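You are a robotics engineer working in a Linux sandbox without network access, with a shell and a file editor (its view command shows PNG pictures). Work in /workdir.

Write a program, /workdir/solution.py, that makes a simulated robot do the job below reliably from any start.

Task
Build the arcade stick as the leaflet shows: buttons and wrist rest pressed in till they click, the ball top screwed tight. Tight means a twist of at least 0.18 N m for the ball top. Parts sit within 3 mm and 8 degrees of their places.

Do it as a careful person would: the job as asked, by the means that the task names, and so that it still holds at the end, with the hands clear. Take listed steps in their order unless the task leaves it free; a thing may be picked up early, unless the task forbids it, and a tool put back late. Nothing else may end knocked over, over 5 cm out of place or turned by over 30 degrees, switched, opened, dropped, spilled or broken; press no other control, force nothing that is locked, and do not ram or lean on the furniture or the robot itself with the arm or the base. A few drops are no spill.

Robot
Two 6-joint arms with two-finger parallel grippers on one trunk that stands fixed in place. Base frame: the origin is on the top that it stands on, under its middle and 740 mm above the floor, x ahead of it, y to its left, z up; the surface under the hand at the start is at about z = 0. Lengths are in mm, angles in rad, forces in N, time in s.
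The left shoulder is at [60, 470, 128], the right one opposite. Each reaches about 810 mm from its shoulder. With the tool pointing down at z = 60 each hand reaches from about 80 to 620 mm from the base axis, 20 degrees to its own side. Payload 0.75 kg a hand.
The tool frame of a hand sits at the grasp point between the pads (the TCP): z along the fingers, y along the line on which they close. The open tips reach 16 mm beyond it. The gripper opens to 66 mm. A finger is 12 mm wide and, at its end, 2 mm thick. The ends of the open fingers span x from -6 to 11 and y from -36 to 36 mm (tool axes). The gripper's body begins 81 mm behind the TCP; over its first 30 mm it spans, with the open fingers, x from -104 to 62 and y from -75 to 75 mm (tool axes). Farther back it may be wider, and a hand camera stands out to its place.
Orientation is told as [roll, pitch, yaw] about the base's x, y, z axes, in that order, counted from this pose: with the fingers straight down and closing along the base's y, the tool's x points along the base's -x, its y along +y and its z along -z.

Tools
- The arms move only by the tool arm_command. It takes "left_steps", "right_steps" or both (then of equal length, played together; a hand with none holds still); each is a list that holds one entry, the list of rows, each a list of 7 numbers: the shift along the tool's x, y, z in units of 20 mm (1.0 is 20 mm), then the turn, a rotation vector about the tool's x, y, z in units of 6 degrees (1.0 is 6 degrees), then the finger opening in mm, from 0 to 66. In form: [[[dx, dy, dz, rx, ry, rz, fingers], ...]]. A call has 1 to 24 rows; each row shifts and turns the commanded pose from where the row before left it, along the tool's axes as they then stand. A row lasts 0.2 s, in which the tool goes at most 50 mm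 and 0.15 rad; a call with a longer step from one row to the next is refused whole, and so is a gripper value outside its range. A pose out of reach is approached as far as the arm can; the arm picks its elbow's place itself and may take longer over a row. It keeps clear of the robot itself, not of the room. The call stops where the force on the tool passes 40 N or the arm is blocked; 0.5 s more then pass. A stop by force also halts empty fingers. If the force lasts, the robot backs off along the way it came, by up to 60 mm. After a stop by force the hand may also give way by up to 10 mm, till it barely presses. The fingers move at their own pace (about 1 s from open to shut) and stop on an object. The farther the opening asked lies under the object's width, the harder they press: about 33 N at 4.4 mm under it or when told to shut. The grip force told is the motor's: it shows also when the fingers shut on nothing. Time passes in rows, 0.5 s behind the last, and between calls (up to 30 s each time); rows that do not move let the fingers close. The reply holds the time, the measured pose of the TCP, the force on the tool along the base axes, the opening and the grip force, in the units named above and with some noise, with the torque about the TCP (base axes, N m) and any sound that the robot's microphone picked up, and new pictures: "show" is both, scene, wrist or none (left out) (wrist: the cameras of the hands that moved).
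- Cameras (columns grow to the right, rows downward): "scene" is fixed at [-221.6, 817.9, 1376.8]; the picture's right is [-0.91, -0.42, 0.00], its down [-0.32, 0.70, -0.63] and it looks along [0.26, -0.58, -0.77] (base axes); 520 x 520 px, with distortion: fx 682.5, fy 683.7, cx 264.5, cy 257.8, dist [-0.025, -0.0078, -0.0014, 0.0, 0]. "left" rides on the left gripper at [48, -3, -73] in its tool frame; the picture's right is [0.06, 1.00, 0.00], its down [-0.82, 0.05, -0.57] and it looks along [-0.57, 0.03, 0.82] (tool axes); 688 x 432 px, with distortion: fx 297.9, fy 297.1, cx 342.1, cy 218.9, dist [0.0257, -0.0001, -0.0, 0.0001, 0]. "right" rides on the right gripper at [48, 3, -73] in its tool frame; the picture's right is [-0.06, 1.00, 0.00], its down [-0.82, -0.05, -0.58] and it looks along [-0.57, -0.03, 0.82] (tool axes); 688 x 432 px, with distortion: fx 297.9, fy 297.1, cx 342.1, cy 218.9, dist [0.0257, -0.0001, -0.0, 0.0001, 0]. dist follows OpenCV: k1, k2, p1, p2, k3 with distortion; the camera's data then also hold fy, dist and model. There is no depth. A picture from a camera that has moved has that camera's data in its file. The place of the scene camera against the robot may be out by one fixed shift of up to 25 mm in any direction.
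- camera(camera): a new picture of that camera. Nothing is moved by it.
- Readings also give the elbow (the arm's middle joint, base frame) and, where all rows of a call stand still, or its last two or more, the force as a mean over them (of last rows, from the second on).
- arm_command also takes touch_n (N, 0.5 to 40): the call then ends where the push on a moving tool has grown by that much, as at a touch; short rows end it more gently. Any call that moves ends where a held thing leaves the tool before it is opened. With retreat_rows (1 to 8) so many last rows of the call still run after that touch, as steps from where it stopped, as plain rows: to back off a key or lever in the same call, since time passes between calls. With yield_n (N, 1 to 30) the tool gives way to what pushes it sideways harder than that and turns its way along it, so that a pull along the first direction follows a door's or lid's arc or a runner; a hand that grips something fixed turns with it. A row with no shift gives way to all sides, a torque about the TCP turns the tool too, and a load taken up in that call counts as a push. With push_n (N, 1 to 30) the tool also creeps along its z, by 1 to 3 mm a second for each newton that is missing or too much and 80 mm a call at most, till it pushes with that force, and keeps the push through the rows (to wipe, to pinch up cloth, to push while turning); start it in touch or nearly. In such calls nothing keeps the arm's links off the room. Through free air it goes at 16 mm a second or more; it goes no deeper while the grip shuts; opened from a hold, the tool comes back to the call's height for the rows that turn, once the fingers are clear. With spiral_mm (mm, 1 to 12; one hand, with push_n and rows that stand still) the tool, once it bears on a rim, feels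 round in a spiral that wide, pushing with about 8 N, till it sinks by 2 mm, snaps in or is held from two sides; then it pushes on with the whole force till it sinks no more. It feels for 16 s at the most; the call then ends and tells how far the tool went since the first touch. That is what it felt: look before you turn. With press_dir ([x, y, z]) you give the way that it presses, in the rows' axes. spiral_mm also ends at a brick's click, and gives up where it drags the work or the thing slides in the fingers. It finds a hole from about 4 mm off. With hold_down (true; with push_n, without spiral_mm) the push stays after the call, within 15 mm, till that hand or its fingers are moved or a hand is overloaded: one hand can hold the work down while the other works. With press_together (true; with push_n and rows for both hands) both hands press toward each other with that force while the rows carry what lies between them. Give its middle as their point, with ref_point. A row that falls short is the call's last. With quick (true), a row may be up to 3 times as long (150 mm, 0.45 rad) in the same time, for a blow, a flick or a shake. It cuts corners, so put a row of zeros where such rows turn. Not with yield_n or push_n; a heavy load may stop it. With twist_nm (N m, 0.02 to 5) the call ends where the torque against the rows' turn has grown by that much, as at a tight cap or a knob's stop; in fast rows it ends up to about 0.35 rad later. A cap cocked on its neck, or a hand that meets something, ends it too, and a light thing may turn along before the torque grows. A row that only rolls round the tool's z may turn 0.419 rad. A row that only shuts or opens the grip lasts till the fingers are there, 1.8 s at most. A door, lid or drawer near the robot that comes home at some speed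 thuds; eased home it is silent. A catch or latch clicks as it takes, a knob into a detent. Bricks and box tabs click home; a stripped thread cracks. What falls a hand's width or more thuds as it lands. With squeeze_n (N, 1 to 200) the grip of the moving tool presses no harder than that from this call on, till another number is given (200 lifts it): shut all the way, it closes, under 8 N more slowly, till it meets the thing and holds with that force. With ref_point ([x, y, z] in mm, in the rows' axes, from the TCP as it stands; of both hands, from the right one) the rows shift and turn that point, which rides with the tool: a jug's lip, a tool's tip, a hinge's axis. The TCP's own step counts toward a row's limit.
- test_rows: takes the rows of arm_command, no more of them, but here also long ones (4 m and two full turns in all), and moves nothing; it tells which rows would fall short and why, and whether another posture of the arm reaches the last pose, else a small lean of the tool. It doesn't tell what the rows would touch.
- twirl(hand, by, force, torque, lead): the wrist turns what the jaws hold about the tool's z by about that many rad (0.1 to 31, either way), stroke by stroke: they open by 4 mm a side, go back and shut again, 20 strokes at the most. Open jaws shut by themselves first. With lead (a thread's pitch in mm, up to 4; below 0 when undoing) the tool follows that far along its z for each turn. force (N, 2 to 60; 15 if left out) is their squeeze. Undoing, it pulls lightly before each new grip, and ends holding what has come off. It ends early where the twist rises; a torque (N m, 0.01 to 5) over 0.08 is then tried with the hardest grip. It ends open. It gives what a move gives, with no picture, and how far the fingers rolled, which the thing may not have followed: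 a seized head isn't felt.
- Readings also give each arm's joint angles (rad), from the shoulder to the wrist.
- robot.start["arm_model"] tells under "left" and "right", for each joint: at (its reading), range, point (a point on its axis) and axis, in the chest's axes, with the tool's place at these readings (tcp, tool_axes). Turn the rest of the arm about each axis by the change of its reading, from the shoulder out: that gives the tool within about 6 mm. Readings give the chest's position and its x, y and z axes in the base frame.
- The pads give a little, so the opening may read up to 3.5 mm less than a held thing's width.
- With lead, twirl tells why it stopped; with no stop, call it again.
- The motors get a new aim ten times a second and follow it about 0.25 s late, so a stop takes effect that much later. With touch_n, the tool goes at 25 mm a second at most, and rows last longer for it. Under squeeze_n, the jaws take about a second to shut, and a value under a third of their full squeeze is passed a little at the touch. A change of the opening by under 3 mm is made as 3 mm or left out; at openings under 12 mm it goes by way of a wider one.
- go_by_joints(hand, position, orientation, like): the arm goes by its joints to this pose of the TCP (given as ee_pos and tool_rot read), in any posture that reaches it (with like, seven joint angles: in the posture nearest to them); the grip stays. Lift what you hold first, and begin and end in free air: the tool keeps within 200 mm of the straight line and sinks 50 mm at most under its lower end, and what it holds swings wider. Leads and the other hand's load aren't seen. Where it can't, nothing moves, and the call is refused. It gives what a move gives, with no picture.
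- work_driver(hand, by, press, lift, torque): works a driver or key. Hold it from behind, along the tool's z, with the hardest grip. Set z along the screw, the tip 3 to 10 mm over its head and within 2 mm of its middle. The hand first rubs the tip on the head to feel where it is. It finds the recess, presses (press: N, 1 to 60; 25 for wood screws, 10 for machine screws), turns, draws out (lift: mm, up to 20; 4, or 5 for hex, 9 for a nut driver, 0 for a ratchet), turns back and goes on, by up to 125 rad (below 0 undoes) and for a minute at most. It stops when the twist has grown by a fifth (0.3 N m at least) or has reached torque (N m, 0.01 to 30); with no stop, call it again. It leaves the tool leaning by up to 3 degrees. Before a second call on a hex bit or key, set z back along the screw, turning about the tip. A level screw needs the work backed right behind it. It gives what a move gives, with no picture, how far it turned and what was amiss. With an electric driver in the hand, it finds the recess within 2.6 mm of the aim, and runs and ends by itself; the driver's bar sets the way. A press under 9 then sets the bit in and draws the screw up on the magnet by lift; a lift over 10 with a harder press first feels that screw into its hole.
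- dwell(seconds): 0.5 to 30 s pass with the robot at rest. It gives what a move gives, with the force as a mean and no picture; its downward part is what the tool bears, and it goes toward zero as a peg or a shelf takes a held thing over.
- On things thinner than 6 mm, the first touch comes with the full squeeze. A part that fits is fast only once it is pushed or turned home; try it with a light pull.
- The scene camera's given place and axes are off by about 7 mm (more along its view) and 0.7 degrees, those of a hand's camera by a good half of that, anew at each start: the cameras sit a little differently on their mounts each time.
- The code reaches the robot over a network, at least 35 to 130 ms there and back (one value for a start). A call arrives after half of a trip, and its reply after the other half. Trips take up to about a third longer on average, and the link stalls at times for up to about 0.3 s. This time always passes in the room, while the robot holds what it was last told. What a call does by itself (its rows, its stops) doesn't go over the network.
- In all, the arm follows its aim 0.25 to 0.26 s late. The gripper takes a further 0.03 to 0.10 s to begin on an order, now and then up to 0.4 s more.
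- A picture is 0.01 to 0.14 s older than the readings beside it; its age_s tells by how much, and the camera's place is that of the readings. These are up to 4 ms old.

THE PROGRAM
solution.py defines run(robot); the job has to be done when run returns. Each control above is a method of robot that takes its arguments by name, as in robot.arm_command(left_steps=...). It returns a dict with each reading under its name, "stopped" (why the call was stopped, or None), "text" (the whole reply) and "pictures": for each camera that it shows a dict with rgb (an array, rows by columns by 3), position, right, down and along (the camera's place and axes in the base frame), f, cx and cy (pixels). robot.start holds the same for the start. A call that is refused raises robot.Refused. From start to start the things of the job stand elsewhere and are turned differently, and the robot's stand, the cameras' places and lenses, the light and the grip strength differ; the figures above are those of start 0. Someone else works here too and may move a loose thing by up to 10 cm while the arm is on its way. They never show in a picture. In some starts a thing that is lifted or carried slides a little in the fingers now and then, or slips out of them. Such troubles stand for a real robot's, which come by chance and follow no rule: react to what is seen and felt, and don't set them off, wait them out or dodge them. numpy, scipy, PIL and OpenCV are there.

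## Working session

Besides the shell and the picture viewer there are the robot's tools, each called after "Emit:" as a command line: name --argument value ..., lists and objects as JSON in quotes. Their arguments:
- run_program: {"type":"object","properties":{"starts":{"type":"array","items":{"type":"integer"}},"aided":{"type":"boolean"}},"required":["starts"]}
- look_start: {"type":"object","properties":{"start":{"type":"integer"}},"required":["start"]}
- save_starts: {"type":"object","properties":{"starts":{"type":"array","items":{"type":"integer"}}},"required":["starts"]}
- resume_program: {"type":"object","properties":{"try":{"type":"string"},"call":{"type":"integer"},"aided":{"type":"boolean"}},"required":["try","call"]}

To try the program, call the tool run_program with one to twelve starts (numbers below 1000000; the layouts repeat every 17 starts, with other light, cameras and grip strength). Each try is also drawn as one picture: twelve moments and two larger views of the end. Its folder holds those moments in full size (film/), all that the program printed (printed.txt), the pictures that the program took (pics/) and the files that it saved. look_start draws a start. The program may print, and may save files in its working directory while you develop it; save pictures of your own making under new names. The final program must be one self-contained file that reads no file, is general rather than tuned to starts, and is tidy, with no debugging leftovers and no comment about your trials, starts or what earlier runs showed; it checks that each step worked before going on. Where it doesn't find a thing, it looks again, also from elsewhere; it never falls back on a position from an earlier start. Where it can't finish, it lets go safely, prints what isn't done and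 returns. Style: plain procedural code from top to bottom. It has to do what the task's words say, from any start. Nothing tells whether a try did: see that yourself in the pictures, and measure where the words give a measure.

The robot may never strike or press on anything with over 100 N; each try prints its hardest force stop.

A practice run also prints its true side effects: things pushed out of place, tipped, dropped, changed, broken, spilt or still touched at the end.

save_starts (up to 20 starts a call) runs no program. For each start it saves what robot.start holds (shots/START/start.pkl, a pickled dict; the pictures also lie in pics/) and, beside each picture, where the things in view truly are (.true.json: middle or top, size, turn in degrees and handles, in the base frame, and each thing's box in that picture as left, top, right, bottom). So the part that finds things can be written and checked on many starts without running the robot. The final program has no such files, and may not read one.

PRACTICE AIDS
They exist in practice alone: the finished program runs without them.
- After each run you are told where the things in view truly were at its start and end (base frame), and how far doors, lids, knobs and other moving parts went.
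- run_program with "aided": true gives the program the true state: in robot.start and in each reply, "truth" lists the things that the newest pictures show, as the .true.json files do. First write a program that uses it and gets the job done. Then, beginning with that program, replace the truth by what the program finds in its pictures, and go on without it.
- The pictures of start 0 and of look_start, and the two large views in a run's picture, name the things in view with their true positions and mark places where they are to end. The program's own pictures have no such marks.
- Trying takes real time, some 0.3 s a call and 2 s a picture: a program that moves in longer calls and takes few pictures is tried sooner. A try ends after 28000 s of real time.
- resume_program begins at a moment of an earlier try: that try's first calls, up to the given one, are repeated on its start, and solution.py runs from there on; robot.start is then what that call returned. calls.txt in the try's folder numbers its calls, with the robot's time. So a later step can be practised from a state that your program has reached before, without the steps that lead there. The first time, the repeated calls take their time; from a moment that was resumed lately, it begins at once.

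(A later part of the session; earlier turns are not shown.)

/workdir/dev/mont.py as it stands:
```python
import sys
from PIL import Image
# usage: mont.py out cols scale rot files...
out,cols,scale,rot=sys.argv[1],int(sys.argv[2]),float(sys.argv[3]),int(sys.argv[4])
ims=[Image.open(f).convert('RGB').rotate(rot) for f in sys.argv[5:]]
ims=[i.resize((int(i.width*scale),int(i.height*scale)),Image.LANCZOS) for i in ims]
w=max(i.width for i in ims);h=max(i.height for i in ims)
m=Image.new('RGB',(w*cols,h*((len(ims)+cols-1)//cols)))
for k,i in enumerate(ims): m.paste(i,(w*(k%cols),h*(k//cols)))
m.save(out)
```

```bash
cd /workdir && sed -n 420,900p solution.py
```

```text
    return np.vstack(points), np.vstack(tangents)


def clear_of_fingers(view, margin=3):
    """Mask of the pixels that the fingers do not cover."""
    mask = np.ones(view["picture"]["rgb"].shape[:2], np.uint8)
    front, rear = np.subtract(FINGER_FRONT, TIP_OUTER), np.subtract(FINGER_REAR, TIP_REAR)
    blade = [TIP_FRONT, TIP_REAR, TIP_REAR + 2.0 * rear, (10, 60, -66), TIP_OUTER + 2.2 * front, TIP_OUTER]
    knuckle = [(26 + 9.5 * x, y, -59 + 10.5 * z) for x, z, _ in spokes(12) for y in (5, 27)]
    for side in (1, -1):
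        for corners in (blade, knuckle):
            points = (np.array(corners, float) + (0, view["width"] / 2, 0)) * (1, side, 1)
            pixels = project(view, points, view["mount"])
            cv2.fillConvexPoly(mask, cv2.convexHull(np.round(pixels[pixels[:, 0] > -1e4]).astype(np.int32)), 0)
    return cv2.erode(mask, np.ones((2 * margin + 1,) * 2, np.uint8)) > 0


def inside(mask, pixels, border=2):
    """Which pixels lie in a mask."""
    (columns, rows), (height, width) = np.round(pixels).astype(int).T, mask.shape
    within = (columns >= border) & (rows >= border) & (columns < width - border) & (rows < height - border)
    return within & mask[np.where(within, rows, 0), np.where(within, columns, 0)]


def colours(view):
    """The picture, lightly smoothed, with the camera's colour cast taken out."""
    return cv2.GaussianBlur(np.float32(view["picture"]["rgb"]), (0, 0), 0.7) * np.float32(view["arm"]["gains"])


def sample(image, pixels):
    return map_coordinates(image, [pixels[..., 1], pixels[..., 0]], order=1, mode="nearest")


def edge_normals(view, points, tangents, camera=None):
    """Pixels of edge points and the unit normals there, to the left of each tangent in the picture."""
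    pixels = project(view, points, camera)
    along = unit(project(view, points + 0.3 * tangents, camera) - pixels)
    return pixels, np.column_stack([along[:, 1], -along[:, 0]])


def rises(image, pixels, normals, offsets):
    """How steeply an image rises along each normal at each of the offsets."""
    spots = pixels[:, None] + normals[:, None] * offsets[:, None]
    return sample(image, spots + 0.8 * normals[:, None]) - sample(image, spots - 0.8 * normals[:, None])


def peaks(strength, offsets):
    """For each row of strengths the offset of its best peak, near peaks preferred, and its height."""
    rows, last = np.arange(len(strength)), len(offsets) - 2
    best = np.argmax(strength * np.exp(-0.8 * (offsets / offsets[-1]) ** 2), axis=1)
    for _ in range(3):
        best = np.clip(best, 1, last)
        best += np.argmax([strength[rows, best + step] for step in (-1, 0, 1)], axis=0) - 1
    real = (best >= 1) & (best <= last)
    best = np.clip(best, 1, last)
    before, top, after = (strength[rows, best + step] for step in (-1, 0, 1))
    shift = np.clip(0.5 * (before - after) / np.minimum(before - 2 * top + after, -1e-9), -1, 1)
    return offsets[best] + shift * (offsets[1] - offsets[0]), np.where(real, top, 0.0)


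def misses(view, edges, camera=None, frame=None):
    """Distances in pixels from model points to the picture's edges that were matched to them."""
    points, found, normals = edges
    points = points if frame is None else carry(frame, points)
    return ((project(view, points, camera) - found) * normals).sum(axis=1)


def joined(edges, more):
    return tuple(np.vstack(pair) for pair in zip(edges, more))


def robust_fit(errors, priors, start, scale):
    """Least squares that outliers among the errors do not sway."""
    values = np.array(start, float)
    for _ in range(4):
        error = errors(values)
        weights = np.r_[1 / np.sqrt(1 + (error / scale) ** 2), np.ones(len(priors(values)))]
        now = np.r_[error, priors(values)]
        slopes = np.column_stack([(np.r_[errors(values + step), priors(values + step)] - now) / 0.01
                                  for step in 0.01 * np.eye(len(values))])
        values -= np.linalg.lstsq(slopes * weights[:, None], now * weights, rcond=None)[0]
    return values


def level_map(view, image, height):
    """An image laid out on a level plane, rows along y and columns along x, and where it is known."""
    pixels = project(view, MAP_SPOTS + height * UP)
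    known = inside(clear_of_fingers(view, 6), pixels).reshape(MAP_SHAPE)
    pixels = pixels.reshape(*MAP_SHAPE, 2).astype(np.float32)
    return cv2.remap(image, pixels[..., 0], pixels[..., 1], cv2.INTER_LINEAR), known


def best_placement(maps, templates, size, yaws):
    """The score and the level pose at which templates, given by along and across, match level maps best."""
    half = int(size / MAP_CELL)
    ys, xs = np.mgrid[-half:half + 1, -half:half + 1] * MAP_CELL
    best = (-np.inf, None)
    for yaw in np.radians(yaws):
        layouts = templates(xs * np.cos(yaw) + ys * np.sin(yaw), ys * np.cos(yaw) - xs * np.sin(yaw))
        score = sum(cv2.filter2D(np.float32(image), -1, np.float32(layout), borderType=cv2.BORDER_CONSTANT)
                    for image, layout in zip(maps, layouts))
        _, top, _, (column, row) = cv2.minMaxLoc(score)
        if top > best[0]:
            best = (top, flat_pose(*MAP_SPOTS[row, column], yaw))
    return best
# ---------------------------------------------------------------- the case

# The case's frame lies in the middle of its top, x along its length with the lever on the left.
CASE_TOP = 50.0
CASE_HALF = np.array([130.0, 90.0])
CASE_BOX = np.r_[CASE_HALF, CASE_TOP / 2]
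BOX_CORNERS = np.array([(-1, -1, 0), (1, -1, 0), (1, 1, 0), (-1, 1, 0)]) * np.r_[CASE_HALF, 0]
LEVER = np.array([-78.0, 8.0, 0.0])
SHAFT_HEIGHT = 37.0
RECESS = np.array([0.0, -66.0, 0.0])
# The leaflet's buttons in its order: colour, place and radius of the hole.
BUTTONS = [("white", (-45, 67), 12), ("green", (-8, 67), 12),
           ("blue", (20, 16), 15), ("yellow", (54, 30), 15), ("red", (91, 30), 15),
           ("red", (14, -22), 15), ("blue", (49, -8), 15), ("yellow", (86, -8), 15)]


def case_edges():
    """Edges on the case's top: points, directions to their brighter side, and what they belong to."""
    points, normals, names = [], [], []

    def circle(name, centre, radius, count, sense):
        points.append(np.r_[centre[:2], 0] + radius * spokes(count))
        normals.append(sense * spokes(count))
        names.extend([name] * count)

    def polygon(name, corners, spacing, sense, trim):
        for start, end in zip(corners, np.roll(corners, -1, axis=0)):
            count = max(2, int(np.linalg.norm(end - start) / spacing))
            points.append(start + np.linspace(trim, 1 - trim, count)[:, None] * (end - start))
            normals.append(np.tile(sense * np.cross(unit(end - start), UP), (count, 1)))
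            names.extend([name] * count)

    corners = np.array([(-1, -1, 0), (1, -1, 0), (1, 1, 0), (-1, 1, 0)], float)
    for index, (_, place, radius) in enumerate(BUTTONS):
        circle(f"hole {index}", place, radius - 0.22, 24, 1)
    circle("ring", LEVER, 38.8, 48, 1)
    circle("ring", LEVER, 40.9, 48, -1)
    for way in spokes(8):
        across = 4 * np.cross(UP, way)
        polygon("mark", LEVER + np.array([27.4 * way - across, 36.4 * way, 27.4 * way + across]), 9, -1, 0.35)
    for corner in corners:
        circle("mark", corner * (119.2, 79.2, 0), 2.95, 6, -1)
    polygon("recess", RECESS + corners * (99.9, 14.95, 0), 6, 1, 0.06)
    polygon("rim", corners * np.r_[CASE_HALF, 0], 8, 1, 0.09)
    return np.vstack(points), np.vstack(normals), np.array(names)


def fit_case(view, case, spans, parts=()):
    """Fits the case's edges from a guess of its pose, seeking them within each of the spans (pixels) in turn.

    Gives the pose, the matched edges and their share of those that show."""
    image = colours(view)
    shade, orange = np.sqrt(image.mean(axis=2)) / 4, (image[..., 0] - image[..., 2]) / 80
    in_sight = clear_of_fingers(view) & ~cover(view, [(part["kind"], view["tool"] @ part["hold"])
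                                                     for part in parts if part["hold"] is not None])
    built = [part for part in parts if part["built"]]
    clear = in_sight & ~cover(view, [(part["kind"], case @ pose(part["seat"])) for part in built])
    caps = [part for part in built if part["kind"] in GROOVES
            and np.linalg.norm(carry(case, part["seat"]) - view["camera"][:3, 3]) < 190]
    points, bright, names = case_edges()
    eye = carry(inverse(case), view["camera"][:3, 3])
    usable = ~((names == "rim") & (((eye - points) * bright).sum(axis=1) > 0))
    points, bright, names = points[usable], bright[usable], names[usable]
    pivot = pose(carry(inverse(case), view["tool"][:3, 3]) * (1, 1, 0))
    guess, change = case @ pivot, np.zeros(6)

    def placed(values):
        return nudged(guess, values) @ inverse(pivot)

    for span in spans:
        case = placed(change)
        pixels, normals = edge_normals(view, carry(case, points), np.cross(bright, UP) @ case[:3, :3].T)
        offsets = np.arange(-span, span + 0.1, 0.5)
        strength = np.where((names == "ring")[:, None], rises(orange, pixels, normals, offsets),
                            rises(shade, pixels, normals, offsets))
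        offset, height = peaks(strength, offsets)
        shown = inside(clear, pixels)
        good = shown & (height > 0.05)
        edges, count = (points[good], (pixels + normals * offset[:, None])[good], normals[good]), shown.sum()
        for cap in caps:
            (spots, found, across), more = match_cap(view, cap, case @ pose(cap["seat"]), offsets, in_sight)
            edges, count = joined(edges, (spots + cap["seat"], found, across)), count + more
        stiffness = np.array([0.3, 0.3, 1, 1.5, 1.5, 0.6]) * (0.3 if span > 4 else 1.0)
        change = robust_fit(lambda values: misses(view, edges, frame=placed(values)),
                            lambda values: values * stiffness, change, max(span / 6, 0.35))
    close = np.abs(misses(view, edges, frame=placed(change))) < 0.9
    return placed(change), tuple(part[close] for part in edges), close.sum() / max(count, 1)


def guess_case(views):
    """A rough pose of the case: a dark slab with an orange ring, sought in the views laid out level."""
    dark, ring = np.zeros((2, *MAP_SHAPE), np.float32)
    for view in views:
        image, known = level_map(view, colours(view), CASE_TOP)
        red, green, blue = image.transpose(2, 0, 1) + 4
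        dark += known * np.where(blue > 0.88 * red, np.where(green < 170, 1.0, 0.0), -1.0)
        thin = cv2.morphologyEx((red - green) / (red + green), cv2.MORPH_TOPHAT, np.ones((4, 4), np.uint8))
        ring += known * np.clip(thin - 0.04, 0, 0.1) * 10

    def slab_and_ring(along, across):
        beyond = np.maximum(np.abs(along) - CASE_HALF[0], np.abs(across) - CASE_HALF[1])
        return [np.where(beyond < 0, 1.0, np.where(beyond < 25, -1.0, 0.0)),
                6 * np.exp(-0.5 * ((np.hypot(along - LEVER[0], across - LEVER[1]) - 40) / 12) ** 2)]

    return shifted(best_placement([dark, ring], slab_and_ring, 195, range(0, 360, 4))[1], CASE_TOP * UP)


def seek_case(view, case, parts=()):
    """Fits the case where its guessed pose or the camera's may be far out; None if it is not seen."""
    tool = pose(view["tool"][:3, 3])
    tries = [np.zeros(6)] + [sign * step for step in np.diag([14, 14, 0, 4, 4, 6])[[0, 1, 3, 4, 5]] for sign in (1, -1)]
    for change in tries:
        fit = fit_case(view, nudged(tool, change) @ inverse(tool) @ case, (24, 18, 12, 8, 5, 3, 2, 2), parts)
        if fit[2] > 0.6 and len(fit[1][0]) > 130:
            return fit
    return None


def find_finger_edges(view, span):
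    """Matches the fingers' outline within a span of pixels."""
    points, tangents = finger_edges(view["width"])
    pixels, normals = edge_normals(view, points, tangents, view["mount"])
    offsets = np.arange(-span, span + 0.1, 0.5)
    offset, height = peaks(rises(np.sqrt(colours(view).mean(axis=2)) / 4, pixels, normals, offsets), offsets)
    good = (height > 0.3) & inside(np.ones(view["picture"]["rgb"].shape[:2], bool), pixels)
    return points[good], (pixels + normals * offset[:, None])[good], normals[good]


def renew_views(views):
    """Brings the views' poses in line with a new calibration."""
    for view in views:
        view["mount"] = view["arm"]["mount"]
        view["tool"] = forward(view["arm"], view["joints"] + view["arm"]["offsets"])[0]
        view["camera"] = view["tool"] @ view["mount"]


def calibrate_mount(arm, views):
    """Finds where the camera sits on the hand from the fingers' outline."""
    shift = np.zeros(3)
    for span in (36, 24, 14, 8, 4, 2):
        for view in views:
            view["fingers"] = find_finger_edges(view, span)
        shift = robust_fit(lambda by: np.concatenate([misses(view, view["fingers"], shifted(arm["given_mount"], by))
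                                                      for view in views]),
                           lambda by: by / 2, shift, max(span / 5, 0.4))
        arm["mount"] = shifted(arm["given_mount"], shift)
        renew_views(views)


def calibrate(arms, views, case):
    """Finds the joints' offsets, the cameras' mounts and the case's pose that explain all matched edges."""
    def unpack(values):
        mounts = {arm["name"]: (np.radians(part[:6]), nudged(arm["given_mount"], part[6:]))
                  for arm, part in zip(arms, values[3:].reshape(-1, 12))}
        return flat_pose(values[0], values[1], CASE_TOP, np.radians(values[2])), mounts

    def errors(values):
        frame, mounts = unpack(values)
        result = [values[3:] / np.tile([3, 1.5, 1.5, 3, 3, 3, 4, 4, 4, 0.3, 0.3, 0.3], len(arms))]
        for view in views:
            offsets, mount = mounts[view["arm"]["name"]]
            result.append(misses(view, view["fingers"], mount) / 2)
            if "edges" in view:
                camera = forward(view["arm"], view["joints"] + offsets)[0] @ mount
                result.append(misses(view, view["edges"], camera, frame) / 2.5)
        return np.concatenate(result)

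    start = [case[0, 3], case[1, 3], np.degrees(yaw_of(case))]
    for arm in arms:
        start += [*np.degrees(arm["offsets"]), *(arm["mount"] - arm["given_mount"])[:3, 3], 0, 0, 0]
    case, mounts = unpack(least_squares(errors, start, loss="soft_l1", f_scale=0.5, max_nfev=30).x)
    for arm in arms:
        arm["offsets"], arm["mount"] = mounts[arm["name"]]
    renew_views(views)
    return case


# ---------------------------------------------------------------- the parts

BALL = 17.2
# A part's frame lies in its middle with z up as it is built in. Round parts: (radius, z) along the outline.
PROFILES = {
    "arcade button": [(11.0, -12.2), (14.4, -11.4), (16.5, 4.0), (16.5, 6.7), (12.1, 11.1), (6.0, 12.2)],
    "menu button": [(8.0, -12.2), (11.4, -11.4), (13.5, 4.0), (13.5, 6.7), (9.1, 11.1), (4.0, 12.2)],
    "sleeve": [(6.5, -13.4), (6.5, 13.4)],
    "dust disc": [(19.0, -1.0), (19.0, 1.0)],
    "ball top": [(BALL * np.cos(angle), max(BALL * np.sin(angle), -16.0)) for angle in np.radians(range(-85, 90, 10))],
}
CLOUDS = {kind: np.vstack([radius * spokes(60) + z * UP for radius, z in profile])
          for kind, profile in PROFILES.items()}
# The radius and the height of the dark line round a button's cap.
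GROOVES, GROOVE_HEIGHT = {"arcade button": 12.8, "menu button": 9.8}, 7.6
REST_HALF = np.array([99.5, 14.5, 8.0])
BOARD_HALF = np.array([95.0, 28.0, 7.5])
PEG_SHOULDER, PEG_TOP, PEG_SPACING = 27.0, 34.0, 62.0
CLOUDS["wrist rest"] = np.array(list(product((-1, 1), repeat=3))) * REST_HALF
# Mixes of red, green and blue in which each colour stands out from wood and from the case.
MIXES = {"red": (0.75, -1, 0), "orange": (1, -1, 0), "yellow": (0.4, 0.5, -1.2), "green": (-1, 1.4, -0.4),
         "blue": (-0.8, 0, 1), "white": (-0.3, 0, 1), "black": (-0.5, -0.5, 0)}


def hull(kind, spacing=7):
    """Points on a part's surface."""
    if kind == "wrist rest":
        return np.array(list(product(np.linspace(-1, 1, 15), (-1, 1), (-1, 1)))) * REST_HALF
    return CLOUDS[kind][::spacing]


def colour_mask(view, colour):
    """Mask of the pixels that have a colour."""
    image = colours(view)
    red, green, blue = image.transpose(2, 0, 1)
    total = red + green + blue + 20
    if colour == "white":
        bright = total > np.where(blue < 0.93 * red, 280, 520)
        return bright & (blue > 0.745 * red) & (green > 0.88 * red) & (blue < 1.1 * red)
    if colour == "black":
        return (total < 0.55 * cv2.morphologyEx(total, cv2.MORPH_CLOSE, np.ones((45, 45), np.uint8))) & (total < 200)
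    return {"red": (red - np.maximum(green, blue) > 0.27 * total) & (green - blue < 0.09 * total),
            "orange": (red - green > 0.17 * total) & (green - blue > 0.07 * total),
            "yellow": (np.minimum(red, green) - blue > 0.21 * total) & (red - green < 0.17 * total),
            "green": green - np.maximum(red, blue) > 0.09 * total,
            "blue": blue - np.maximum(red, green) > 0.13 * total}[colour]


def layers(view, colour):
    """The picture in the colour's mix, the colour's mask and the mask of what the fingers leave clear."""
    if colour not in view["layers"]:
        clear = clear_of_fingers(view, 2)
        view["layers"][colour] = (colours(view) @ np.float32(MIXES[colour]), colour_mask(view, colour) & clear, clear)
    return view["layers"][colour]


def log_shade(view):
    """The logarithm of the picture's brightness."""
    if "shade" not in view["layers"]:
        view["layers"]["shade"] = np.log(colours(view).sum(axis=2) + 20)
    return view["layers"]["shade"]


def rest_outline(view, frame):
    """Points of the wrist rest's orange pad that make its outline, and the direction of each edge."""
    arc = [(2.5 * np.cos(angle) - 2.5, 5.5 + 2.5 * np.sin(angle)) for angle in np.radians(np.arange(0, 91, 15))]
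    shoulder, pad_half = np.array([(0.0, 0.5)] + arc), REST_HALF[:2] - (0.8, 0.4)
    points, tangents = [], []
    for across, along, count in ((1, 0, 22), (0, 1, 6)):
        for side, station in product((1, -1), np.linspace(-1, 1, count) * (REST_HALF[along] - 6)):
            section = np.zeros((len(shoulder), 3))
            section[:, along], section[:, across] = station, side * (pad_half[across] + shoulder[:, 0])
            section[:, 2] = shoulder[:, 1]
            points.append(section)
            tangents.append(np.cross(UP, side * np.eye(3)[across]))
    points = np.array(points)
    normals = edge_normals(view, carry(frame, points[:, -1]), -np.array(tangents) @ frame[:3, :3].T)[1]
    reach = (project(view, carry(frame, points)).reshape(len(points), -1, 2) * normals[:, None]).sum(axis=2)
    return points[np.arange(len(points)), reach.argmax(axis=1)], normals


def outline(view, kind, frame):
    """Points of a part that make its outline in a view, and the outward normals there."""
    if kind == "wrist rest":
        return rest_outline(view, frame)
    cloud, normals = CLOUDS[kind], spokes(48)[:, :2]
    from_above = angle_between(view["camera"][:3, 3] - frame[:3, 3], frame[:3, 2]) < 1.15
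    if kind in GROOVES and "held" not in view and from_above:
        # A button's sides lie in shade.
        cloud = cloud[cloud[:, 2] > 5]
    points = cloud[(project(view, carry(frame, cloud)) @ normals.T).argmax(axis=0)]
    if kind == "sleeve":
        flanks = np.flatnonzero(points[:, 2] != np.roll(points[:, 2], 1))
        points = np.vstack([points[::2]] + [points[flanks] * (1, 1, share) for share in np.linspace(-0.8, 0.8, 10)])
        normals = np.vstack([normals[::2]] + [normals[flanks]] * 10)
    return points, normals


def unblocked(view, points, colour=None):
    """Which points neither the case nor the wrist rest hides; black ones are also lost before the case's walls."""
    result = np.ones(len(points), bool)
    for frame, half in view.get("blocks", ()):
        eye, ends = carry(inverse(frame), view["camera"][:3, 3]), carry(inverse(frame), points)
        crossings = np.array([(side * half - eye) / (ends - eye + 1e-9) for side in (-1, 1)])
        enter, leave = crossings.min(axis=0).max(axis=1), crossings.max(axis=0).min(axis=1)
        before = (1 - enter) * np.linalg.norm(ends - eye, axis=1) < 5
        if colour == "black" and half is not REST_HALF:
            before &= crossings.min(axis=0).argmax(axis=1) == 2
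        result &= (enter > leave) | before | (np.abs(ends) < half).all(axis=1)
    return result


def cover(view, things):
    """Mask of the pixels that parts, given by kind and pose, cover."""
    mask = np.zeros(view["picture"]["rgb"].shape[:2], np.uint8)
    for kind, frame in things:
        pixels = project(view, carry(frame, hull(kind, 1) * (1 + 2 / np.abs(CLOUDS[kind]).max(axis=0))))
        if (pixels[:, 0] > -1e4).any():
            cv2.fillConvexPoly(mask, cv2.convexHull(pixels[pixels[:, 0] > -1e4].astype(np.int32)), 1)
    return mask > 0


def match_groove(view, kind, frame, offsets, clear):
    """Matches the near half of the dark line round a button's cap; gives the matched edges and how many points show."""
    ways = spokes(48)[spokes(48) @ unit(carry(inverse(frame), view["camera"][:3, 3]) * (1, 1, 0)) > 0.1]
    points = GROOVES[kind] * ways + GROOVE_HEIGHT * UP
    pixels, normals = edge_normals(view, carry(frame, points), np.cross(ways, UP) @ frame[:3, :3].T)
    before, line, after = (sample(log_shade(view), pixels[:, None] + normals[:, None] * (offsets + by)[:, None])
                           for by in (-2.5, 0, 2.5))
    offset, depth = peaks((before + after) / 2 - line - np.abs(before - after) / 3, offsets)
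    good = inside(clear, pixels) & (depth > 0.06)
    return (points[good], (pixels + normals * offset[:, None])[good], normals[good]), inside(clear, pixels).sum()


def match_colour(view, colour, frame, points, normals, offsets, clear):
    """Matches points of a part's outline to where its colour ends; gives the matched edges and how many points show."""
    pixels = project(view, carry(frame, points))
    offset, height = peaks(-rises(layers(view, colour)[0], pixels, normals, offsets), offsets)
    found = pixels + normals * offset[:, None]
    shown = inside(clear, pixels + normals) & inside(clear, pixels - normals)
    shown &= unblocked(view, carry(frame, points), colour)
    good = shown & inside(clear, found + normals) & (height > 6)
    return (points[good], found[good], normals[good]), shown.sum()


def match_cap(view, part, frame, offsets, clear):
    """Matches the far half of a built-in button's outline, where no shade blurs it."""
    points, normals = (values[::2] for values in outline(view, part["kind"], frame))
    far = points @ unit(carry(inverse(frame), view["camera"][:3, 3]) * (1, 1, 0)) < 5
    return match_colour(view, part["colour"], frame, points[far], normals[far], offsets, clear)


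def match_outline(view, part, frame, span):
    """Matches a part's outline, and a held button's groove too."""
    offsets, clear = np.arange(-span, span + 0.1, 0.5), layers(view, part["colour"])[2]
    edges, shown = match_colour(view, part["colour"], frame, *outline(view, part["kind"], frame), offsets, clear)
    if "held" in view and part["kind"] in GROOVES:
        line, count = match_groove(view, part["kind"], frame, offsets, clear)
        return joined(edges, line), shown + count
    return edges, shown


def fit_part(views, part, frame, slack, spans):
    """Fits a part's outline in the views; slack tells how far (mm, degrees) its pose may be from the guess.

    Gives the pose and, for each view, how many points of the outline fit and how many show."""
    free, change = np.flatnonzero(slack), np.zeros(np.count_nonzero(slack))

    def placed(values):
        return nudged(frame, np.eye(6)[free].T @ values)

    for span in spans:
        matches = [match_outline(view, part, placed(change), span) for view in views]

        def errors(values):
            moved = placed(values)
            return np.concatenate([misses(view, edges, frame=moved) for view, (edges, _) in zip(views, matches)])

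        change = robust_fit(errors, lambda values: 2 * values / np.array(slack)[free], change, max(span / 5, 0.5))
    return placed(change), np.array([((np.abs(misses(view, edges, frame=placed(change))) < 1.0).sum(), shown)
                                     for view, (edges, shown) in zip(views, matches)])


def filling(view, part, frame):
    """The share of a part's silhouette that has its colour, less that of a band round it."""
    _, mask, clear = layers(view, part["colour"])
    points, normals = outline(view, part["kind"], frame)
    shown = unblocked(view, carry(frame, points), part["colour"])
    pixels, normals, middle = project(view, carry(frame, points))[shown], normals[shown], project(view, frame[:3, 3])
    inner = np.vstack([middle + share * (pixels - 1.5 * normals - middle) for share in (0.55, 0.7, 0.85)])
    shares = [inside(mask, spots).sum() / max(inside(clear, spots).sum(), 1) for spots in (inner, pixels + 4 * normals)]
    return shares[0] - shares[1]


def lying(kind, spot, floor, axis):
    """The pose of a part with this axis that rests over a spot on a floor."""
    axes = turn_onto(UP, unit(np.array(axis, float)))
    return pose((spot[0], spot[1], floor - (CLOUDS[kind] @ axes.T)[:, 2].min()), axes)
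```

```bash
cd /workdir && ls runs/063_start228/film | tail -5; cat dev/last.sh; sed -n 900,1330p solution.py
```

```text
07_421s.png
08_575s.png
09_672s.png
10_791s.png
11_916s.png
#!/bin/bash
# montage of the last right-hand picture and last scene frame of runs
fs=""; for r in "$@"; do fs="$fs $(ls $r/pics/*_right.png | sort -V | tail -1)"; done
python3 /workdir/dev/mont.py /workdir/pics/last.png 2 0.9 180 $fs


def has_heading(kind, frame):
    """Whether a resting part's outline changes as it turns on the table."""
    return kind == "wrist rest" or (kind != "ball top" and abs(frame[2, 2]) < 0.7)


def showing(views, part, frame):
    """The views in which a part at this pose would show, the nearest first."""
    spots = carry(frame, 8 * spokes(8))
    views = [view for view in views if np.mean(inside(layers(view, part["colour"])[2], project(view, spots), 6)
                                               & unblocked(view, spots)) > 0.6]
    if part["kind"] == "sleeve":
        # Seen nearly end on, the sleeve's glossy flank mirrors the table.
        aslant = [view for view in views if abs(unit(view["camera"][:3, 3] - frame[:3, 3]) @ frame[:3, 2]) < 0.93]
        views = aslant or views
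    return sorted(views, key=lambda view: np.linalg.norm(view["camera"][:3, 3] - frame[:3, 3]))[:4]


def groove(view, kind, spot, percentile):
    """How much darker the line is where the cap of a button that stands upright at a spot would meet its rim."""
    ways = spokes(36)[spokes(36) @ unit((view["camera"][:3, 3] - spot) * (1, 1, 0)) > -0.2]
    points = spot + ways[:, None] * (GROOVES[kind] + np.arange(-5.8, 2.3, 0.5))[:, None] + GROOVE_HEIGHT * UP
    shade = sample(log_shade(view), project(view, points).reshape(len(ways), -1, 2))
    within, without = np.maximum.accumulate(shade, axis=1), np.maximum.accumulate(shade[:, ::-1], axis=1)[:, ::-1]
    dips = np.minimum(within, without) - shade
    return min(np.percentile(dips[:, 5:].max(axis=1), percentile), 0.2)


def groove_agrees(views, part, frame):
    """Whether a groove shows just where it should: on an upright button, not on one on its head or on the ball."""
    kind, spot, upright = part["kind"], frame[:3, 3], frame[2, 2] > 0.7
    if part["colour"] == "red" and upright:
        grooved = np.mean([groove(view, "arcade button", spot, 35) for view in views]) > 0.06
        return grooved == (kind in GROOVES)
    near = [view for view in views if np.linalg.norm(view["camera"][:3, 3] - spot) < 270]
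    if kind in GROOVES and near and not has_heading(kind, frame):
        return upright == (np.mean([groove(view, kind, spot, 55) for view in near]) > 0.09)
    return True


def judge(views, part, frame):
    """Fits a resting part from a guess of its pose; gives a mark for the fit, 1 at best, and the pose."""
    views = showing(views, part, frame)
    likely = [view for view in views if filling(view, part, frame) > 0.15]
    if len(likely) < max(1, min(2, len(views) - 1)):
        return 0.0, frame
    turns, marks = has_heading(part["kind"], frame), []
    slack = (10, 10, 0.2 if part["kind"] == "wrist rest" else 1.5, 0, 0, 20 * turns)
    spans = (18, 12, 7, 4, 2.5) if part["kind"] == "sleeve" and turns else (12, 7, 4, 2.5)
    frame = fit_part(likely, part, frame, slack, spans)[0]
    for view in likely:
        own, ((fit, shown),) = fit_part([view], part, frame, (2, 2, 0, 0, 0, turns), (3, 2))
        marks.append(fit / (shown + 3) * max(filling(view, part, own), 0) ** 0.5)
    return sum(sorted(marks)[-2:]) / min(len(views), 2) * groove_agrees(likely, part, frame), frame


def blobs(world, view, part):
    """The middles of the patches in a view that have a part's colour and about its size."""
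    mask = layers(view, part["colour"])[1].astype(np.uint8)
    if part["colour"] == "black":
        # The case's walls and the shade at their foot are black too.
        for ends in zip(BOX_CORNERS, np.roll(BOX_CORNERS, 1, axis=0)):
            wall = project(view, carry(world["case"], [*ends, *(1.05 * np.array(ends[::-1]) - CASE_TOP * UP)]))
            if (wall > -1e4).all():
                cv2.fillConvexPoly(mask, wall.astype(np.int32), 0)
        mask = cv2.morphologyEx(mask, cv2.MORPH_CLOSE, np.ones((5, 5), np.uint8))
    mask = cv2.morphologyEx(mask, cv2.MORPH_OPEN, np.ones((3, 3), np.uint8))
    _, _, stats, middles = cv2.connectedComponentsWithStats(mask)
    reach = np.linalg.norm(at_height(view, middles, 15.0) - view["camera"][:3, 3], axis=1) / view["picture"]["f"]
    share = stats[:, cv2.CC_STAT_AREA] * reach ** 2 / np.ptp(CLOUDS[part["kind"]][:, 0]) ** 2
    return middles[1:][(share[1:] > 0.2) & (share[1:] < 6)]


def open_seats(world, part):
    """The poses in which a part would lie loose in the seats that fit it; the sleeve looks too much like the shaft."""
    return [world["case"] @ pose(other["seat"] + max(other["proud"], 0.5) * UP) for other in world["parts"]
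            if other["kind"] == part["kind"] != "sleeve" and not other["built"]]


def beyond_edge(base, half, spot):
    """How far a spot lies outside the footprint of a box."""
    return (np.abs(carry(inverse(base), spot)[:2]) - half[:2]).max()


def floors_under(world, part, frame):
    """The heights that a part at about this pose may stand on: a seat, a peg, another thing or the table."""
    spot, foot, floors = frame[:3, 3], carry(frame, CLOUDS[part["kind"]])[:, 2].min(), [0.0]
    for seat in open_seats(world, part):
        if np.linalg.norm(seat[:2, 3] - spot[:2]) < 5:
            return [carry(seat, CLOUDS[part["kind"]])[:, 2].min()]
    rest = world["rest"]
    bases = [(world["board"], BOARD_HALF, 10), (shifted(world["case"], -CASE_TOP / 2 * UP), CASE_BOX, 4),
             (world["case"] @ pose(rest["seat"]) if rest["built"] else rest["frame"], REST_HALF, 4)]
    for base, half, doubt in bases[:2 if part["kind"] == "wrist rest" else 3]:
        if base is not None and beyond_edge(base, half, spot) < doubt:
            floors = floors * int(beyond_edge(base, half, spot) > -doubt) + [base[2, 3] + half[2]]
    return floors + [PEG_SHOULDER] * int(part["kind"] == "dust disc" and abs(foot - PEG_SHOULDER) < 15)


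def guesses(world, views, part, upset):
    """Poses that a part might have at the patches of its colour: upright, or upset."""
    kind, tried, axes = part["kind"], [], [UP]
    if upset and kind == "sleeve":
        axes += [*spokes(12)[:6]]
    if upset and kind in GROOVES:
        axes += [-UP, *spokes(12) + 0.12 * UP]
    floors = (0.0, 2 * REST_HALF[2], CASE_TOP) + (PEG_SHOULDER,) * (kind == "dust disc")
    for view, floor in product(views, floors):
        for pixel, axis in product(blobs(world, view, part), axes):
            # Of an upright button, it is mostly the cap that shows its colour.
            height = lying(kind, UP, floor, axis)[2, 3] + 4 * (kind in GROOVES and axis is UP)
            spot = at_height(view, pixel, height)[0]
            frame = lying(kind, spot, floor, axis)
            if not within_job(world, spot) or all(abs(other - floor) > 5 for other in floors_under(world, part, frame)):
                continue
            if floor == CASE_TOP and at_seat(world, spot, part):
                continue
            if not any(np.linalg.norm(spot - other) < 5 and way is axis for other, way in tried):
                tried.append((spot, axis))
                yield frame


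def at_seat(world, spot, part):
    """Whether a spot lies over a built-in part or, for a black part, over any of the case's dark hollows."""
    local = carry(inverse(world["case"]), spot)[:2]
    return any((np.abs(local - other["seat"][:2]) < (REST_HALF[:2] + 4 if other is world["rest"] else 15)).all()
               for other in world["parts"] if other["built"] or part["colour"] == "black")


def within_job(world, spot):
    """Whether a spot is in the arms' reach and clear of the leaflet and of other work."""
    column, row = np.round((spot[:2] - MAP_CORNER) / MAP_CELL).astype(int)
    on_map = 0 <= row < MAP_SHAPE[0] and 0 <= column < MAP_SHAPE[1]
    return on_map and np.hypot(*spot[:2]) < 720 and world["clutter"][row, column] < 18


def candidates(world, views, part, upset):
    """Marks and poses of what looks like a part in the views."""
    if part["kind"] == "wrist rest":
        return [judge(views, part, frame) for floor in (0.0, CASE_TOP) for frame in [guess_rest(views, floor)]
                if (beyond_edge(world["case"], CASE_HALF, frame[:3, 3]) < 0) == (floor > 0)]
    begun = any(other["built"] or "last seen" in other for other in world["parts"])
    seats = open_seats(world, part) if upset and begun else []
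    return [judge(views, part, frame) for frame in [*guesses(world, views, part, upset), *seats]]


def guess_rest(views, floor):
    """The likeliest pose of the wrist rest on a floor of this height."""
    seen, known = np.zeros((2, *MAP_SHAPE), np.float32)
    for view in views:
        mask, clear = level_map(view, layers(view, "orange")[1].astype(np.float32), floor + 13.0)
        seen, known = seen + mask * clear, known + clear
    return shifted(best_bar((seen - 0.3 * known) / (known + 0.2), REST_HALF), floor * UP)


def find_board(world, views):
    """The pose of the peg board, whose wood is redder than the table's."""
    tint, known = np.zeros((2, *MAP_SHAPE), np.float32)
    for view in views:
        image, clear = level_map(view, colours(view), 2 * BOARD_HALF[2])
        red, green, blue = image.transpose(2, 0, 1) + 2
        clear &= (blue < 0.73 * red) & (blue > 0.35 * red) & (green > 0.74 * red) & (green > 50)
        tint, known = tint + clear * (red - green) / (red + green), known + clear
    tint /= known + 1e-3
    return best_bar(np.clip(tint - np.median(tint[known > 0]), 0, 0.035) * (world["clutter"] < 18), BOARD_HALF)


def best_bar(evidence, half):
    """The pose on the table at which a box of this half size covers the most evidence and has the least round it."""
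    def bar(along, across):
        beyond = np.maximum(np.abs(along) - half[0], np.abs(across) - half[1])
        return [np.where(beyond < 0, 1.0, np.where(beyond < 15, -1.0, 0.0))]

    return shifted(best_placement([evidence], bar, 120, range(0, 180, 2))[1], half[2] * UP)


def list_parts():
    """The parts in the leaflet's order, each with its seat in the case's frame."""
    parts = [(f"{colour} {kind}", kind, colour, (*place, -4.0), f"hole {index}")
             for index, (colour, place, radius) in enumerate(BUTTONS)
             for kind in ["arcade button" if radius > 13 else "menu button"]]
    parts += [("wrist rest", "wrist rest", "orange", RECESS + 4.0 * UP, "recess"),
              ("sleeve", "sleeve", "black", LEVER + 13.4 * UP, None),
              ("dust disc", "dust disc", "white", LEVER + 1.0 * UP, None),
              ("ball top", "ball top", "red", LEVER + 43.0 * UP, None)]
    return [{"name": name, "kind": kind, "colour": colour, "seat": np.array(seat, float), "edges": edges,
             "frame": None, "hold": None, "built": False, "blocked": [], "proud": 0.0}
            for name, kind, colour, seat, edges in parts]


def mark_blocks(world, views):
    """Notes in each view the boxes that may hide parts: the case and the loose wrist rest."""
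    rest = world["rest"]["frame"]
    for view in views:
        view["blocks"] = [(shifted(world["case"], -CASE_TOP / 2 * UP), CASE_BOX)]
        view["blocks"] += [] if rest is None else [(rest, REST_HALF)]


def is_taken(world, colour, frame):
    """Whether a pose belongs to another part of this colour."""
    others = [part["frame"] for part in world["parts"] if part["colour"] == colour and part["frame"] is not None]
    return any(np.linalg.norm(other[:3, 3] - frame[:3, 3]) < 24 for other in others)


def find_parts(world, views, wanted):
    """Gives the wanted parts that have no pose the poses that fit best in the views."""
    for rests, upset, least in ((True, False, 0.4), (False, False, 0.62), (False, True, 0.5)):
        mark_blocks(world, views)
        missing = [part for part in wanted if part["frame"] is None and (part["kind"] == "wrist rest") == rests]
        found = [(mark * (1.0 if frame[2, 2] > 0.7 else 0.85), kind, colour, frame)
                 for kind, colour in sorted({(part["kind"], part["colour"]) for part in missing})
                 for mark, frame in candidates(world, views, {"kind": kind, "colour": colour}, upset)]
        for mark, kind, colour, frame in sorted(found, key=lambda entry: -entry[0]):
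            takers = [part for part in missing
                      if part["frame"] is None and (part["kind"], part["colour"]) == (kind, colour)]
            if mark > least and takers and not is_taken(world, colour, frame):
                takers[0]["frame"] = frame
                if kind == "dust disc" and abs(frame[2, 3] - PEG_SHOULDER) < 5:
                    world["board"][:2, 3] = frame[:2, 3]
# ---------------------------------------------------------------- room for the hands

LEAFLET_HALF, LEAFLET_DEPTH, LEAFLET_HEIGHT = 210.0, 195.0, 265.0
# Margins round things, in cells of the map.
MARGINS = (0, 1, 2, 3, 5, 8)
WAYPOINTS = {"right": (290, -230, 100), "left": (290, 150, 100)}


def map_clutter(views, case):
    """A height map of what is not part of the job, and how far to the right the wall stands."""
    wood, paper, known = np.zeros((3, *MAP_SHAPE), np.float32)
    for view in views:
        image, clear = level_map(view, colours(view), 0.0)
        red, green, blue = image.transpose(2, 0, 1) + 2
        clear &= np.linalg.norm(MAP_SPOTS - view["camera"][:3, 3], axis=2) < 2.3 * view["camera"][2, 3]
        wood += clear & (blue < 0.73 * red) & (blue > 0.45 * red) & (green > 0.8 * red) & (green > 50)
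        paper += clear & (blue > 0.74 * red) & (green > 0.88 * red) & (green > 90)
        known += clear
    other = (wood < 0.3 * known) | (known == 0)
    other &= ~(np.abs(carry(inverse(case), MAP_SPOTS)[..., :2]) < CASE_HALF + 25).all(axis=2)
    other = cv2.medianBlur(other.astype(np.uint8), 11)
    for operation, size in ((cv2.MORPH_OPEN, 19), (cv2.MORPH_CLOSE, 31)):
        other = cv2.morphologyEx(other, operation, np.ones((size, size), np.uint8))
    heights = other * np.clip(cv2.distanceTransform(other, cv2.DIST_L2, 5) * MAP_CELL * 5 - 90, 20, 120)

    def foot(along, across):
        beyond = np.maximum(np.abs(along - 25) - 25, np.abs(across) - LEAFLET_HALF)
        return [1.0 * (beyond < 0), 1.0 * (beyond > 0) * (beyond < 15) * (along < 30) - (beyond < 0)]

    score, leaflet = best_placement([paper / (known + 0.1), wood / (known + 0.1)], foot, 235, range(-40, 41))
    if score > 800:
        along, across, _ = carry(inverse(leaflet), MAP_SPOTS).transpose(2, 0, 1)
        under = (along > 0) & (along < LEAFLET_DEPTH) & (np.abs(across) < LEAFLET_HALF + 3)
        heights[(along > -90) & (along < LEAFLET_DEPTH) & (np.abs(across) < LEAFLET_HALF + 90) & (paper > 0)] = 0
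        heights[(along > -90) & (along < 0) & (np.abs(across) < LEAFLET_HALF + 40)] = 0
        heights = np.where(under, np.minimum(2 * along + 8, LEAFLET_HEIGHT), heights)
    strip = (np.abs(MAP_SPOTS[0, :, 0] - 330) < 110)
    bare = wood[:, strip].sum(axis=1) > 0.5 * known[:, strip].sum(axis=1)
    wall = max(-MAP_SPOTS[np.argmax(np.convolve(bare, np.ones(5), "valid") == 5), 0, 1], 590.0)
    # The robot's post leans back from its foot.
    xs, ys = MAP_SPOTS[..., 0], MAP_SPOTS[..., 1]
    heights[np.hypot(xs, ys) < 46] = 120
    heights[((xs < 15) & (np.abs(ys) < 25)) | (ys < 5 - wall)] = 600
    return heights, wall


def map_heights(world, without=None):
    """Height maps of all things but one part, widened by each of the margins."""
    heights = world["clutter"].copy()

    def add(frame, corners, top):
        cells = (carry(frame, corners)[:, :2] - MAP_CORNER) / MAP_CELL
        polygon = cv2.convexHull(np.round(16 * cells).astype(np.int32))
        patch = cv2.fillConvexPoly(np.zeros(MAP_SHAPE, np.uint8), polygon, 1, shift=4)
        heights[patch > 0] = np.maximum(heights[patch > 0], top)

    add(world["case"], BOX_CORNERS, CASE_TOP)
    add(world["case"], LEVER + 4 * spokes(8), CASE_TOP + SHAFT_HEIGHT)
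    add(world["board"], np.sign(BOX_CORNERS) * BOARD_HALF, 2 * BOARD_HALF[2])
    for peg in (-1, 1):
        add(world["board"], 5 * spokes(8) + (peg * PEG_SPACING, 0, 0), PEG_TOP)
    for part in world["parts"]:
        frame = world["case"] @ pose(part["seat"]) if part["built"] else part["frame"]
        if part is not without and frame is not None:
            points = carry(frame, CLOUDS[part["kind"]])
            for top in np.unique(np.ceil(points[:, 2] / 4) * 4)[-3:]:
                add(pose(), points[points[:, 2] > top - 4], min(top, points[:, 2].max()))
    discs = [cv2.getStructuringElement(cv2.MORPH_ELLIPSE, (2 * cells + 1,) * 2) for cells in MARGINS]
    return [cv2.dilate(heights, disc) for disc in discs]


def hand_points(opening):
    """Points on the hand's hull in the tool frame."""
    points = []
    for back, side, along, out in product((0, 6, 12, 20, 28, 38, 50, 65, 80), (1, -1), (0, 0.5, 1), (0, 1)):
        points.append(((1 - along) * (-1.5 - 0.36 * back) + along * (8.1 + 0.25 * back),
                       side * (opening / 2 + (2.7 + 0.4 * back if out else 0.1 * back)), 15.8 - back))
    for xs, ys, zs in (((-60, -30, 0, 31, 62), (-75, -50, -25, 0, 25, 50, 75), (-81, -111)),
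                       ((-104, -82), (-50, -25, 0, 25, 50), (-95, -130)), ((40, 66), (-22, 0, 22), (-62,)),
                       ((-55, 55), (-45, 45), (-150, -200, -240))):
        points += product(xs, ys, zs)
    return np.array(points, float)


def clearance(heights, points):
    """How far the lowest of these points lies above a height map."""
    cells = np.clip(np.round((points[:, :2] - MAP_CORNER) / MAP_CELL).astype(int), 0, np.array(MAP_SHAPE[::-1]) - 1)
    return (points[:, 2] - heights[cells[:, 1], cells[:, 0]]).min()


def room_for(maps, points):
    """How many of the margins fit between these points and the things on the table."""
    return sum(clearance(heights, points) > 0 for heights in maps)


def lifted(arm, frame, height):
    """A pose raised to a height, and drawn in or out as far as the arm's reach needs."""
    reach = wrist_reach(arm, frame) * (1, 1, 0)
    inward = unit(reach) * np.sign(340 - np.linalg.norm(reach))
    for back in range(0, 160, 8):
        goal = shifted(frame, max(height - frame[2, 3], 0) * UP + back * inward)
        if posture(arm, goal) is not None:
            return goal
    return None


def way_is_free(arm, heights, points, start, end):
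    """Whether these points of the hand clear a height map, within reach, all the way between two poses."""
    joints = [posture(arm, frame) + arm["offsets"] for frame in (start, end)]
    for frame in path_between(arm, *joints, 15.0):
        wrist = wrist_reach(arm, frame)
        if (clearance(heights, carry(frame, points)) < 10
                or np.linalg.norm(wrist) > REACH + 10 or np.hypot(*wrist[:2]) < 90):
            return False
    return True


def travel(world, arm, goal, part=None):
    """Takes the hand, with the part that it holds, up, across and down to a pose, no higher than it must."""
    maps, points, start = map_heights(world, part), hand_points(max(arm["width"], arm["grip"])), tool_pose(arm)
    if part is not None:
        points = np.vstack([points, carry(part["hold"], hull(part["kind"]))])
    if posture(arm, goal) is None or clearance(maps[0], carry(goal, points)) <= 0:
        return False
    waypoint = pose(WAYPOINTS[arm["name"]], tool_axes(0.0))
    # Where the start or the goal is too tight for a wide margin at the sides, the hand goes higher instead.
    for heights, via, height in product((maps[-2], maps[0] + 30), ([], [waypoint]),
                                        range(int(min(start[2, 3], goal[2, 3])), 340, 15)):
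        stops = [lifted(arm, frame, height) for frame in [start, *via, goal]]
        if (all(stop is not None for stop in stops)
                and all(way_is_free(arm, heights, points, *leg) for leg in zip(stops, stops[1:]))):
            for stop in stops + [goal]:
                if not np.allclose(stop, start, atol=0.01) and not move(arm, stop, 20.0 if stop is goal else 35.0):
                    withdraw(arm, 30 * UP)
                    return False
                start = stop
            return True
    return False


# ---------------------------------------------------------------- looking round

# Places of the tool (x, y, z, yaw, pitch) from which each camera surveys its part of the table.
LOOKOUTS = {
    "right": [(350, -180, 270, -1.2, 0.35), (350, -110, 270, -1.2, 0.35), (210, -250, 270, -1.2, 0.35),
              (150, -250, 270, -0.6, 0.35), (210, -110, 270, 0.0, 0.35), (210, -320, 270, 0.6, 0.35)],
    "left": [(280, 240, 270, -0.6, 0.35), (280, 170, 270, 0.0, 0.35), (210, 100, 270, 0.0, 0.6),
             (210, 30, 270, 0.6, 0.35)],
}
VARIATIONS = (0.0, 1.0, -1.0)
PARKING = {"right": (300, -440, 250), "left": (280, 400, 260)}


def park(arm):
    rise(arm)
    move(arm, pose(PARKING[arm["name"]], tool_axes(0.0)))


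def rise(arm):
    """Raises a hand that is low to the height for travel."""
    goal = lifted(arm, tool_pose(arm), TRAVEL_HEIGHT)
    if tool_pose(arm)[2, 3] < TRAVEL_HEIGHT - 15 and goal is not None:
        move(arm, goal, 25)


def facing(arm, spot, axes, distance):
    """The tool's pose with these axes at which its camera looks at a spot from a distance."""
    return pose(spot - axes @ (arm["mount"][:3, 3] + distance * arm["mount"][:3, 2]), axes)


def sweep(arm, variation=0.0):
    """Views from all of an arm's lookouts, which a variation moves and turns."""
    views = []
    rise(arm)
    for x, y, z, yaw, pitch in LOOKOUTS[arm["name"]]:
        place = (x + 30 * variation, y - 25 * variation, z - 30 * abs(variation))
        goal = lifted(arm, pose(place, tool_axes(yaw + 0.7 * variation, pitch)), 0.0)
        if goal is not None and move(arm, goal):
            views.append(look(arm))
    return views


def balance_colours(arm, views):
    """Takes the camera's colour cast from the wood of the table."""
    seen = []
    for view in views:
        image, known = level_map(view, view["picture"]["rgb"], 0.0)
        seen.append(image[known & (np.abs(MAP_SPOTS[..., :2] - (260, -180)) < (180, 320)).all(axis=2)].astype(float))
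    seen = np.vstack(seen) + 1
    wood = seen[(seen[:, 0] > 1.1 * seen[:, 2]) & (seen[:, 1] > 0.72 * seen[:, 0]) & (seen[:, 1] > 60)]
    arm["gains"] = np.array([1.13, 1.0, 0.72]) / np.median(wood / wood[:, 1:2], axis=0)


def look_at_case(arm, case, count):
    """Looks at the case from postures that differ as much as they can."""
    options, taken, views = [], [arm["joints"]], []
    turns = product(np.arange(-2.2, 1.9, 0.4), (-0.45, -0.2, 0.1, 0.4), (-0.2, 0.2))
    for (yaw, pitch, roll), distance in product(turns, (230, 290, 360)):
        spot = case[:3, 3] + 25 * np.array([np.cos(yaw), np.sin(yaw), 0])
        goal = facing(arm, spot, tool_axes(yaw, pitch, roll), distance)
        x, y, z = goal[:3, 3]
        if z > TRAVEL_HEIGHT - 15 and 100 < x < 400 and np.hypot(x, y) > 170:
            joints = posture(arm, goal)
            if joints is not None and abs(joints[5]) < 2.0 and joints[2] < 2.3:
                options.append((goal, joints))
    while options and len(views) < count:
        novelty = [np.linalg.norm((joints - taken) * (2, 2, 2, 2, 2, 1), axis=1).min() for _, joints in options]
        goal, joints = options[np.argmax(novelty)]
        taken.append(joints)
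        move(arm, goal)
        views.append(look(arm))
```

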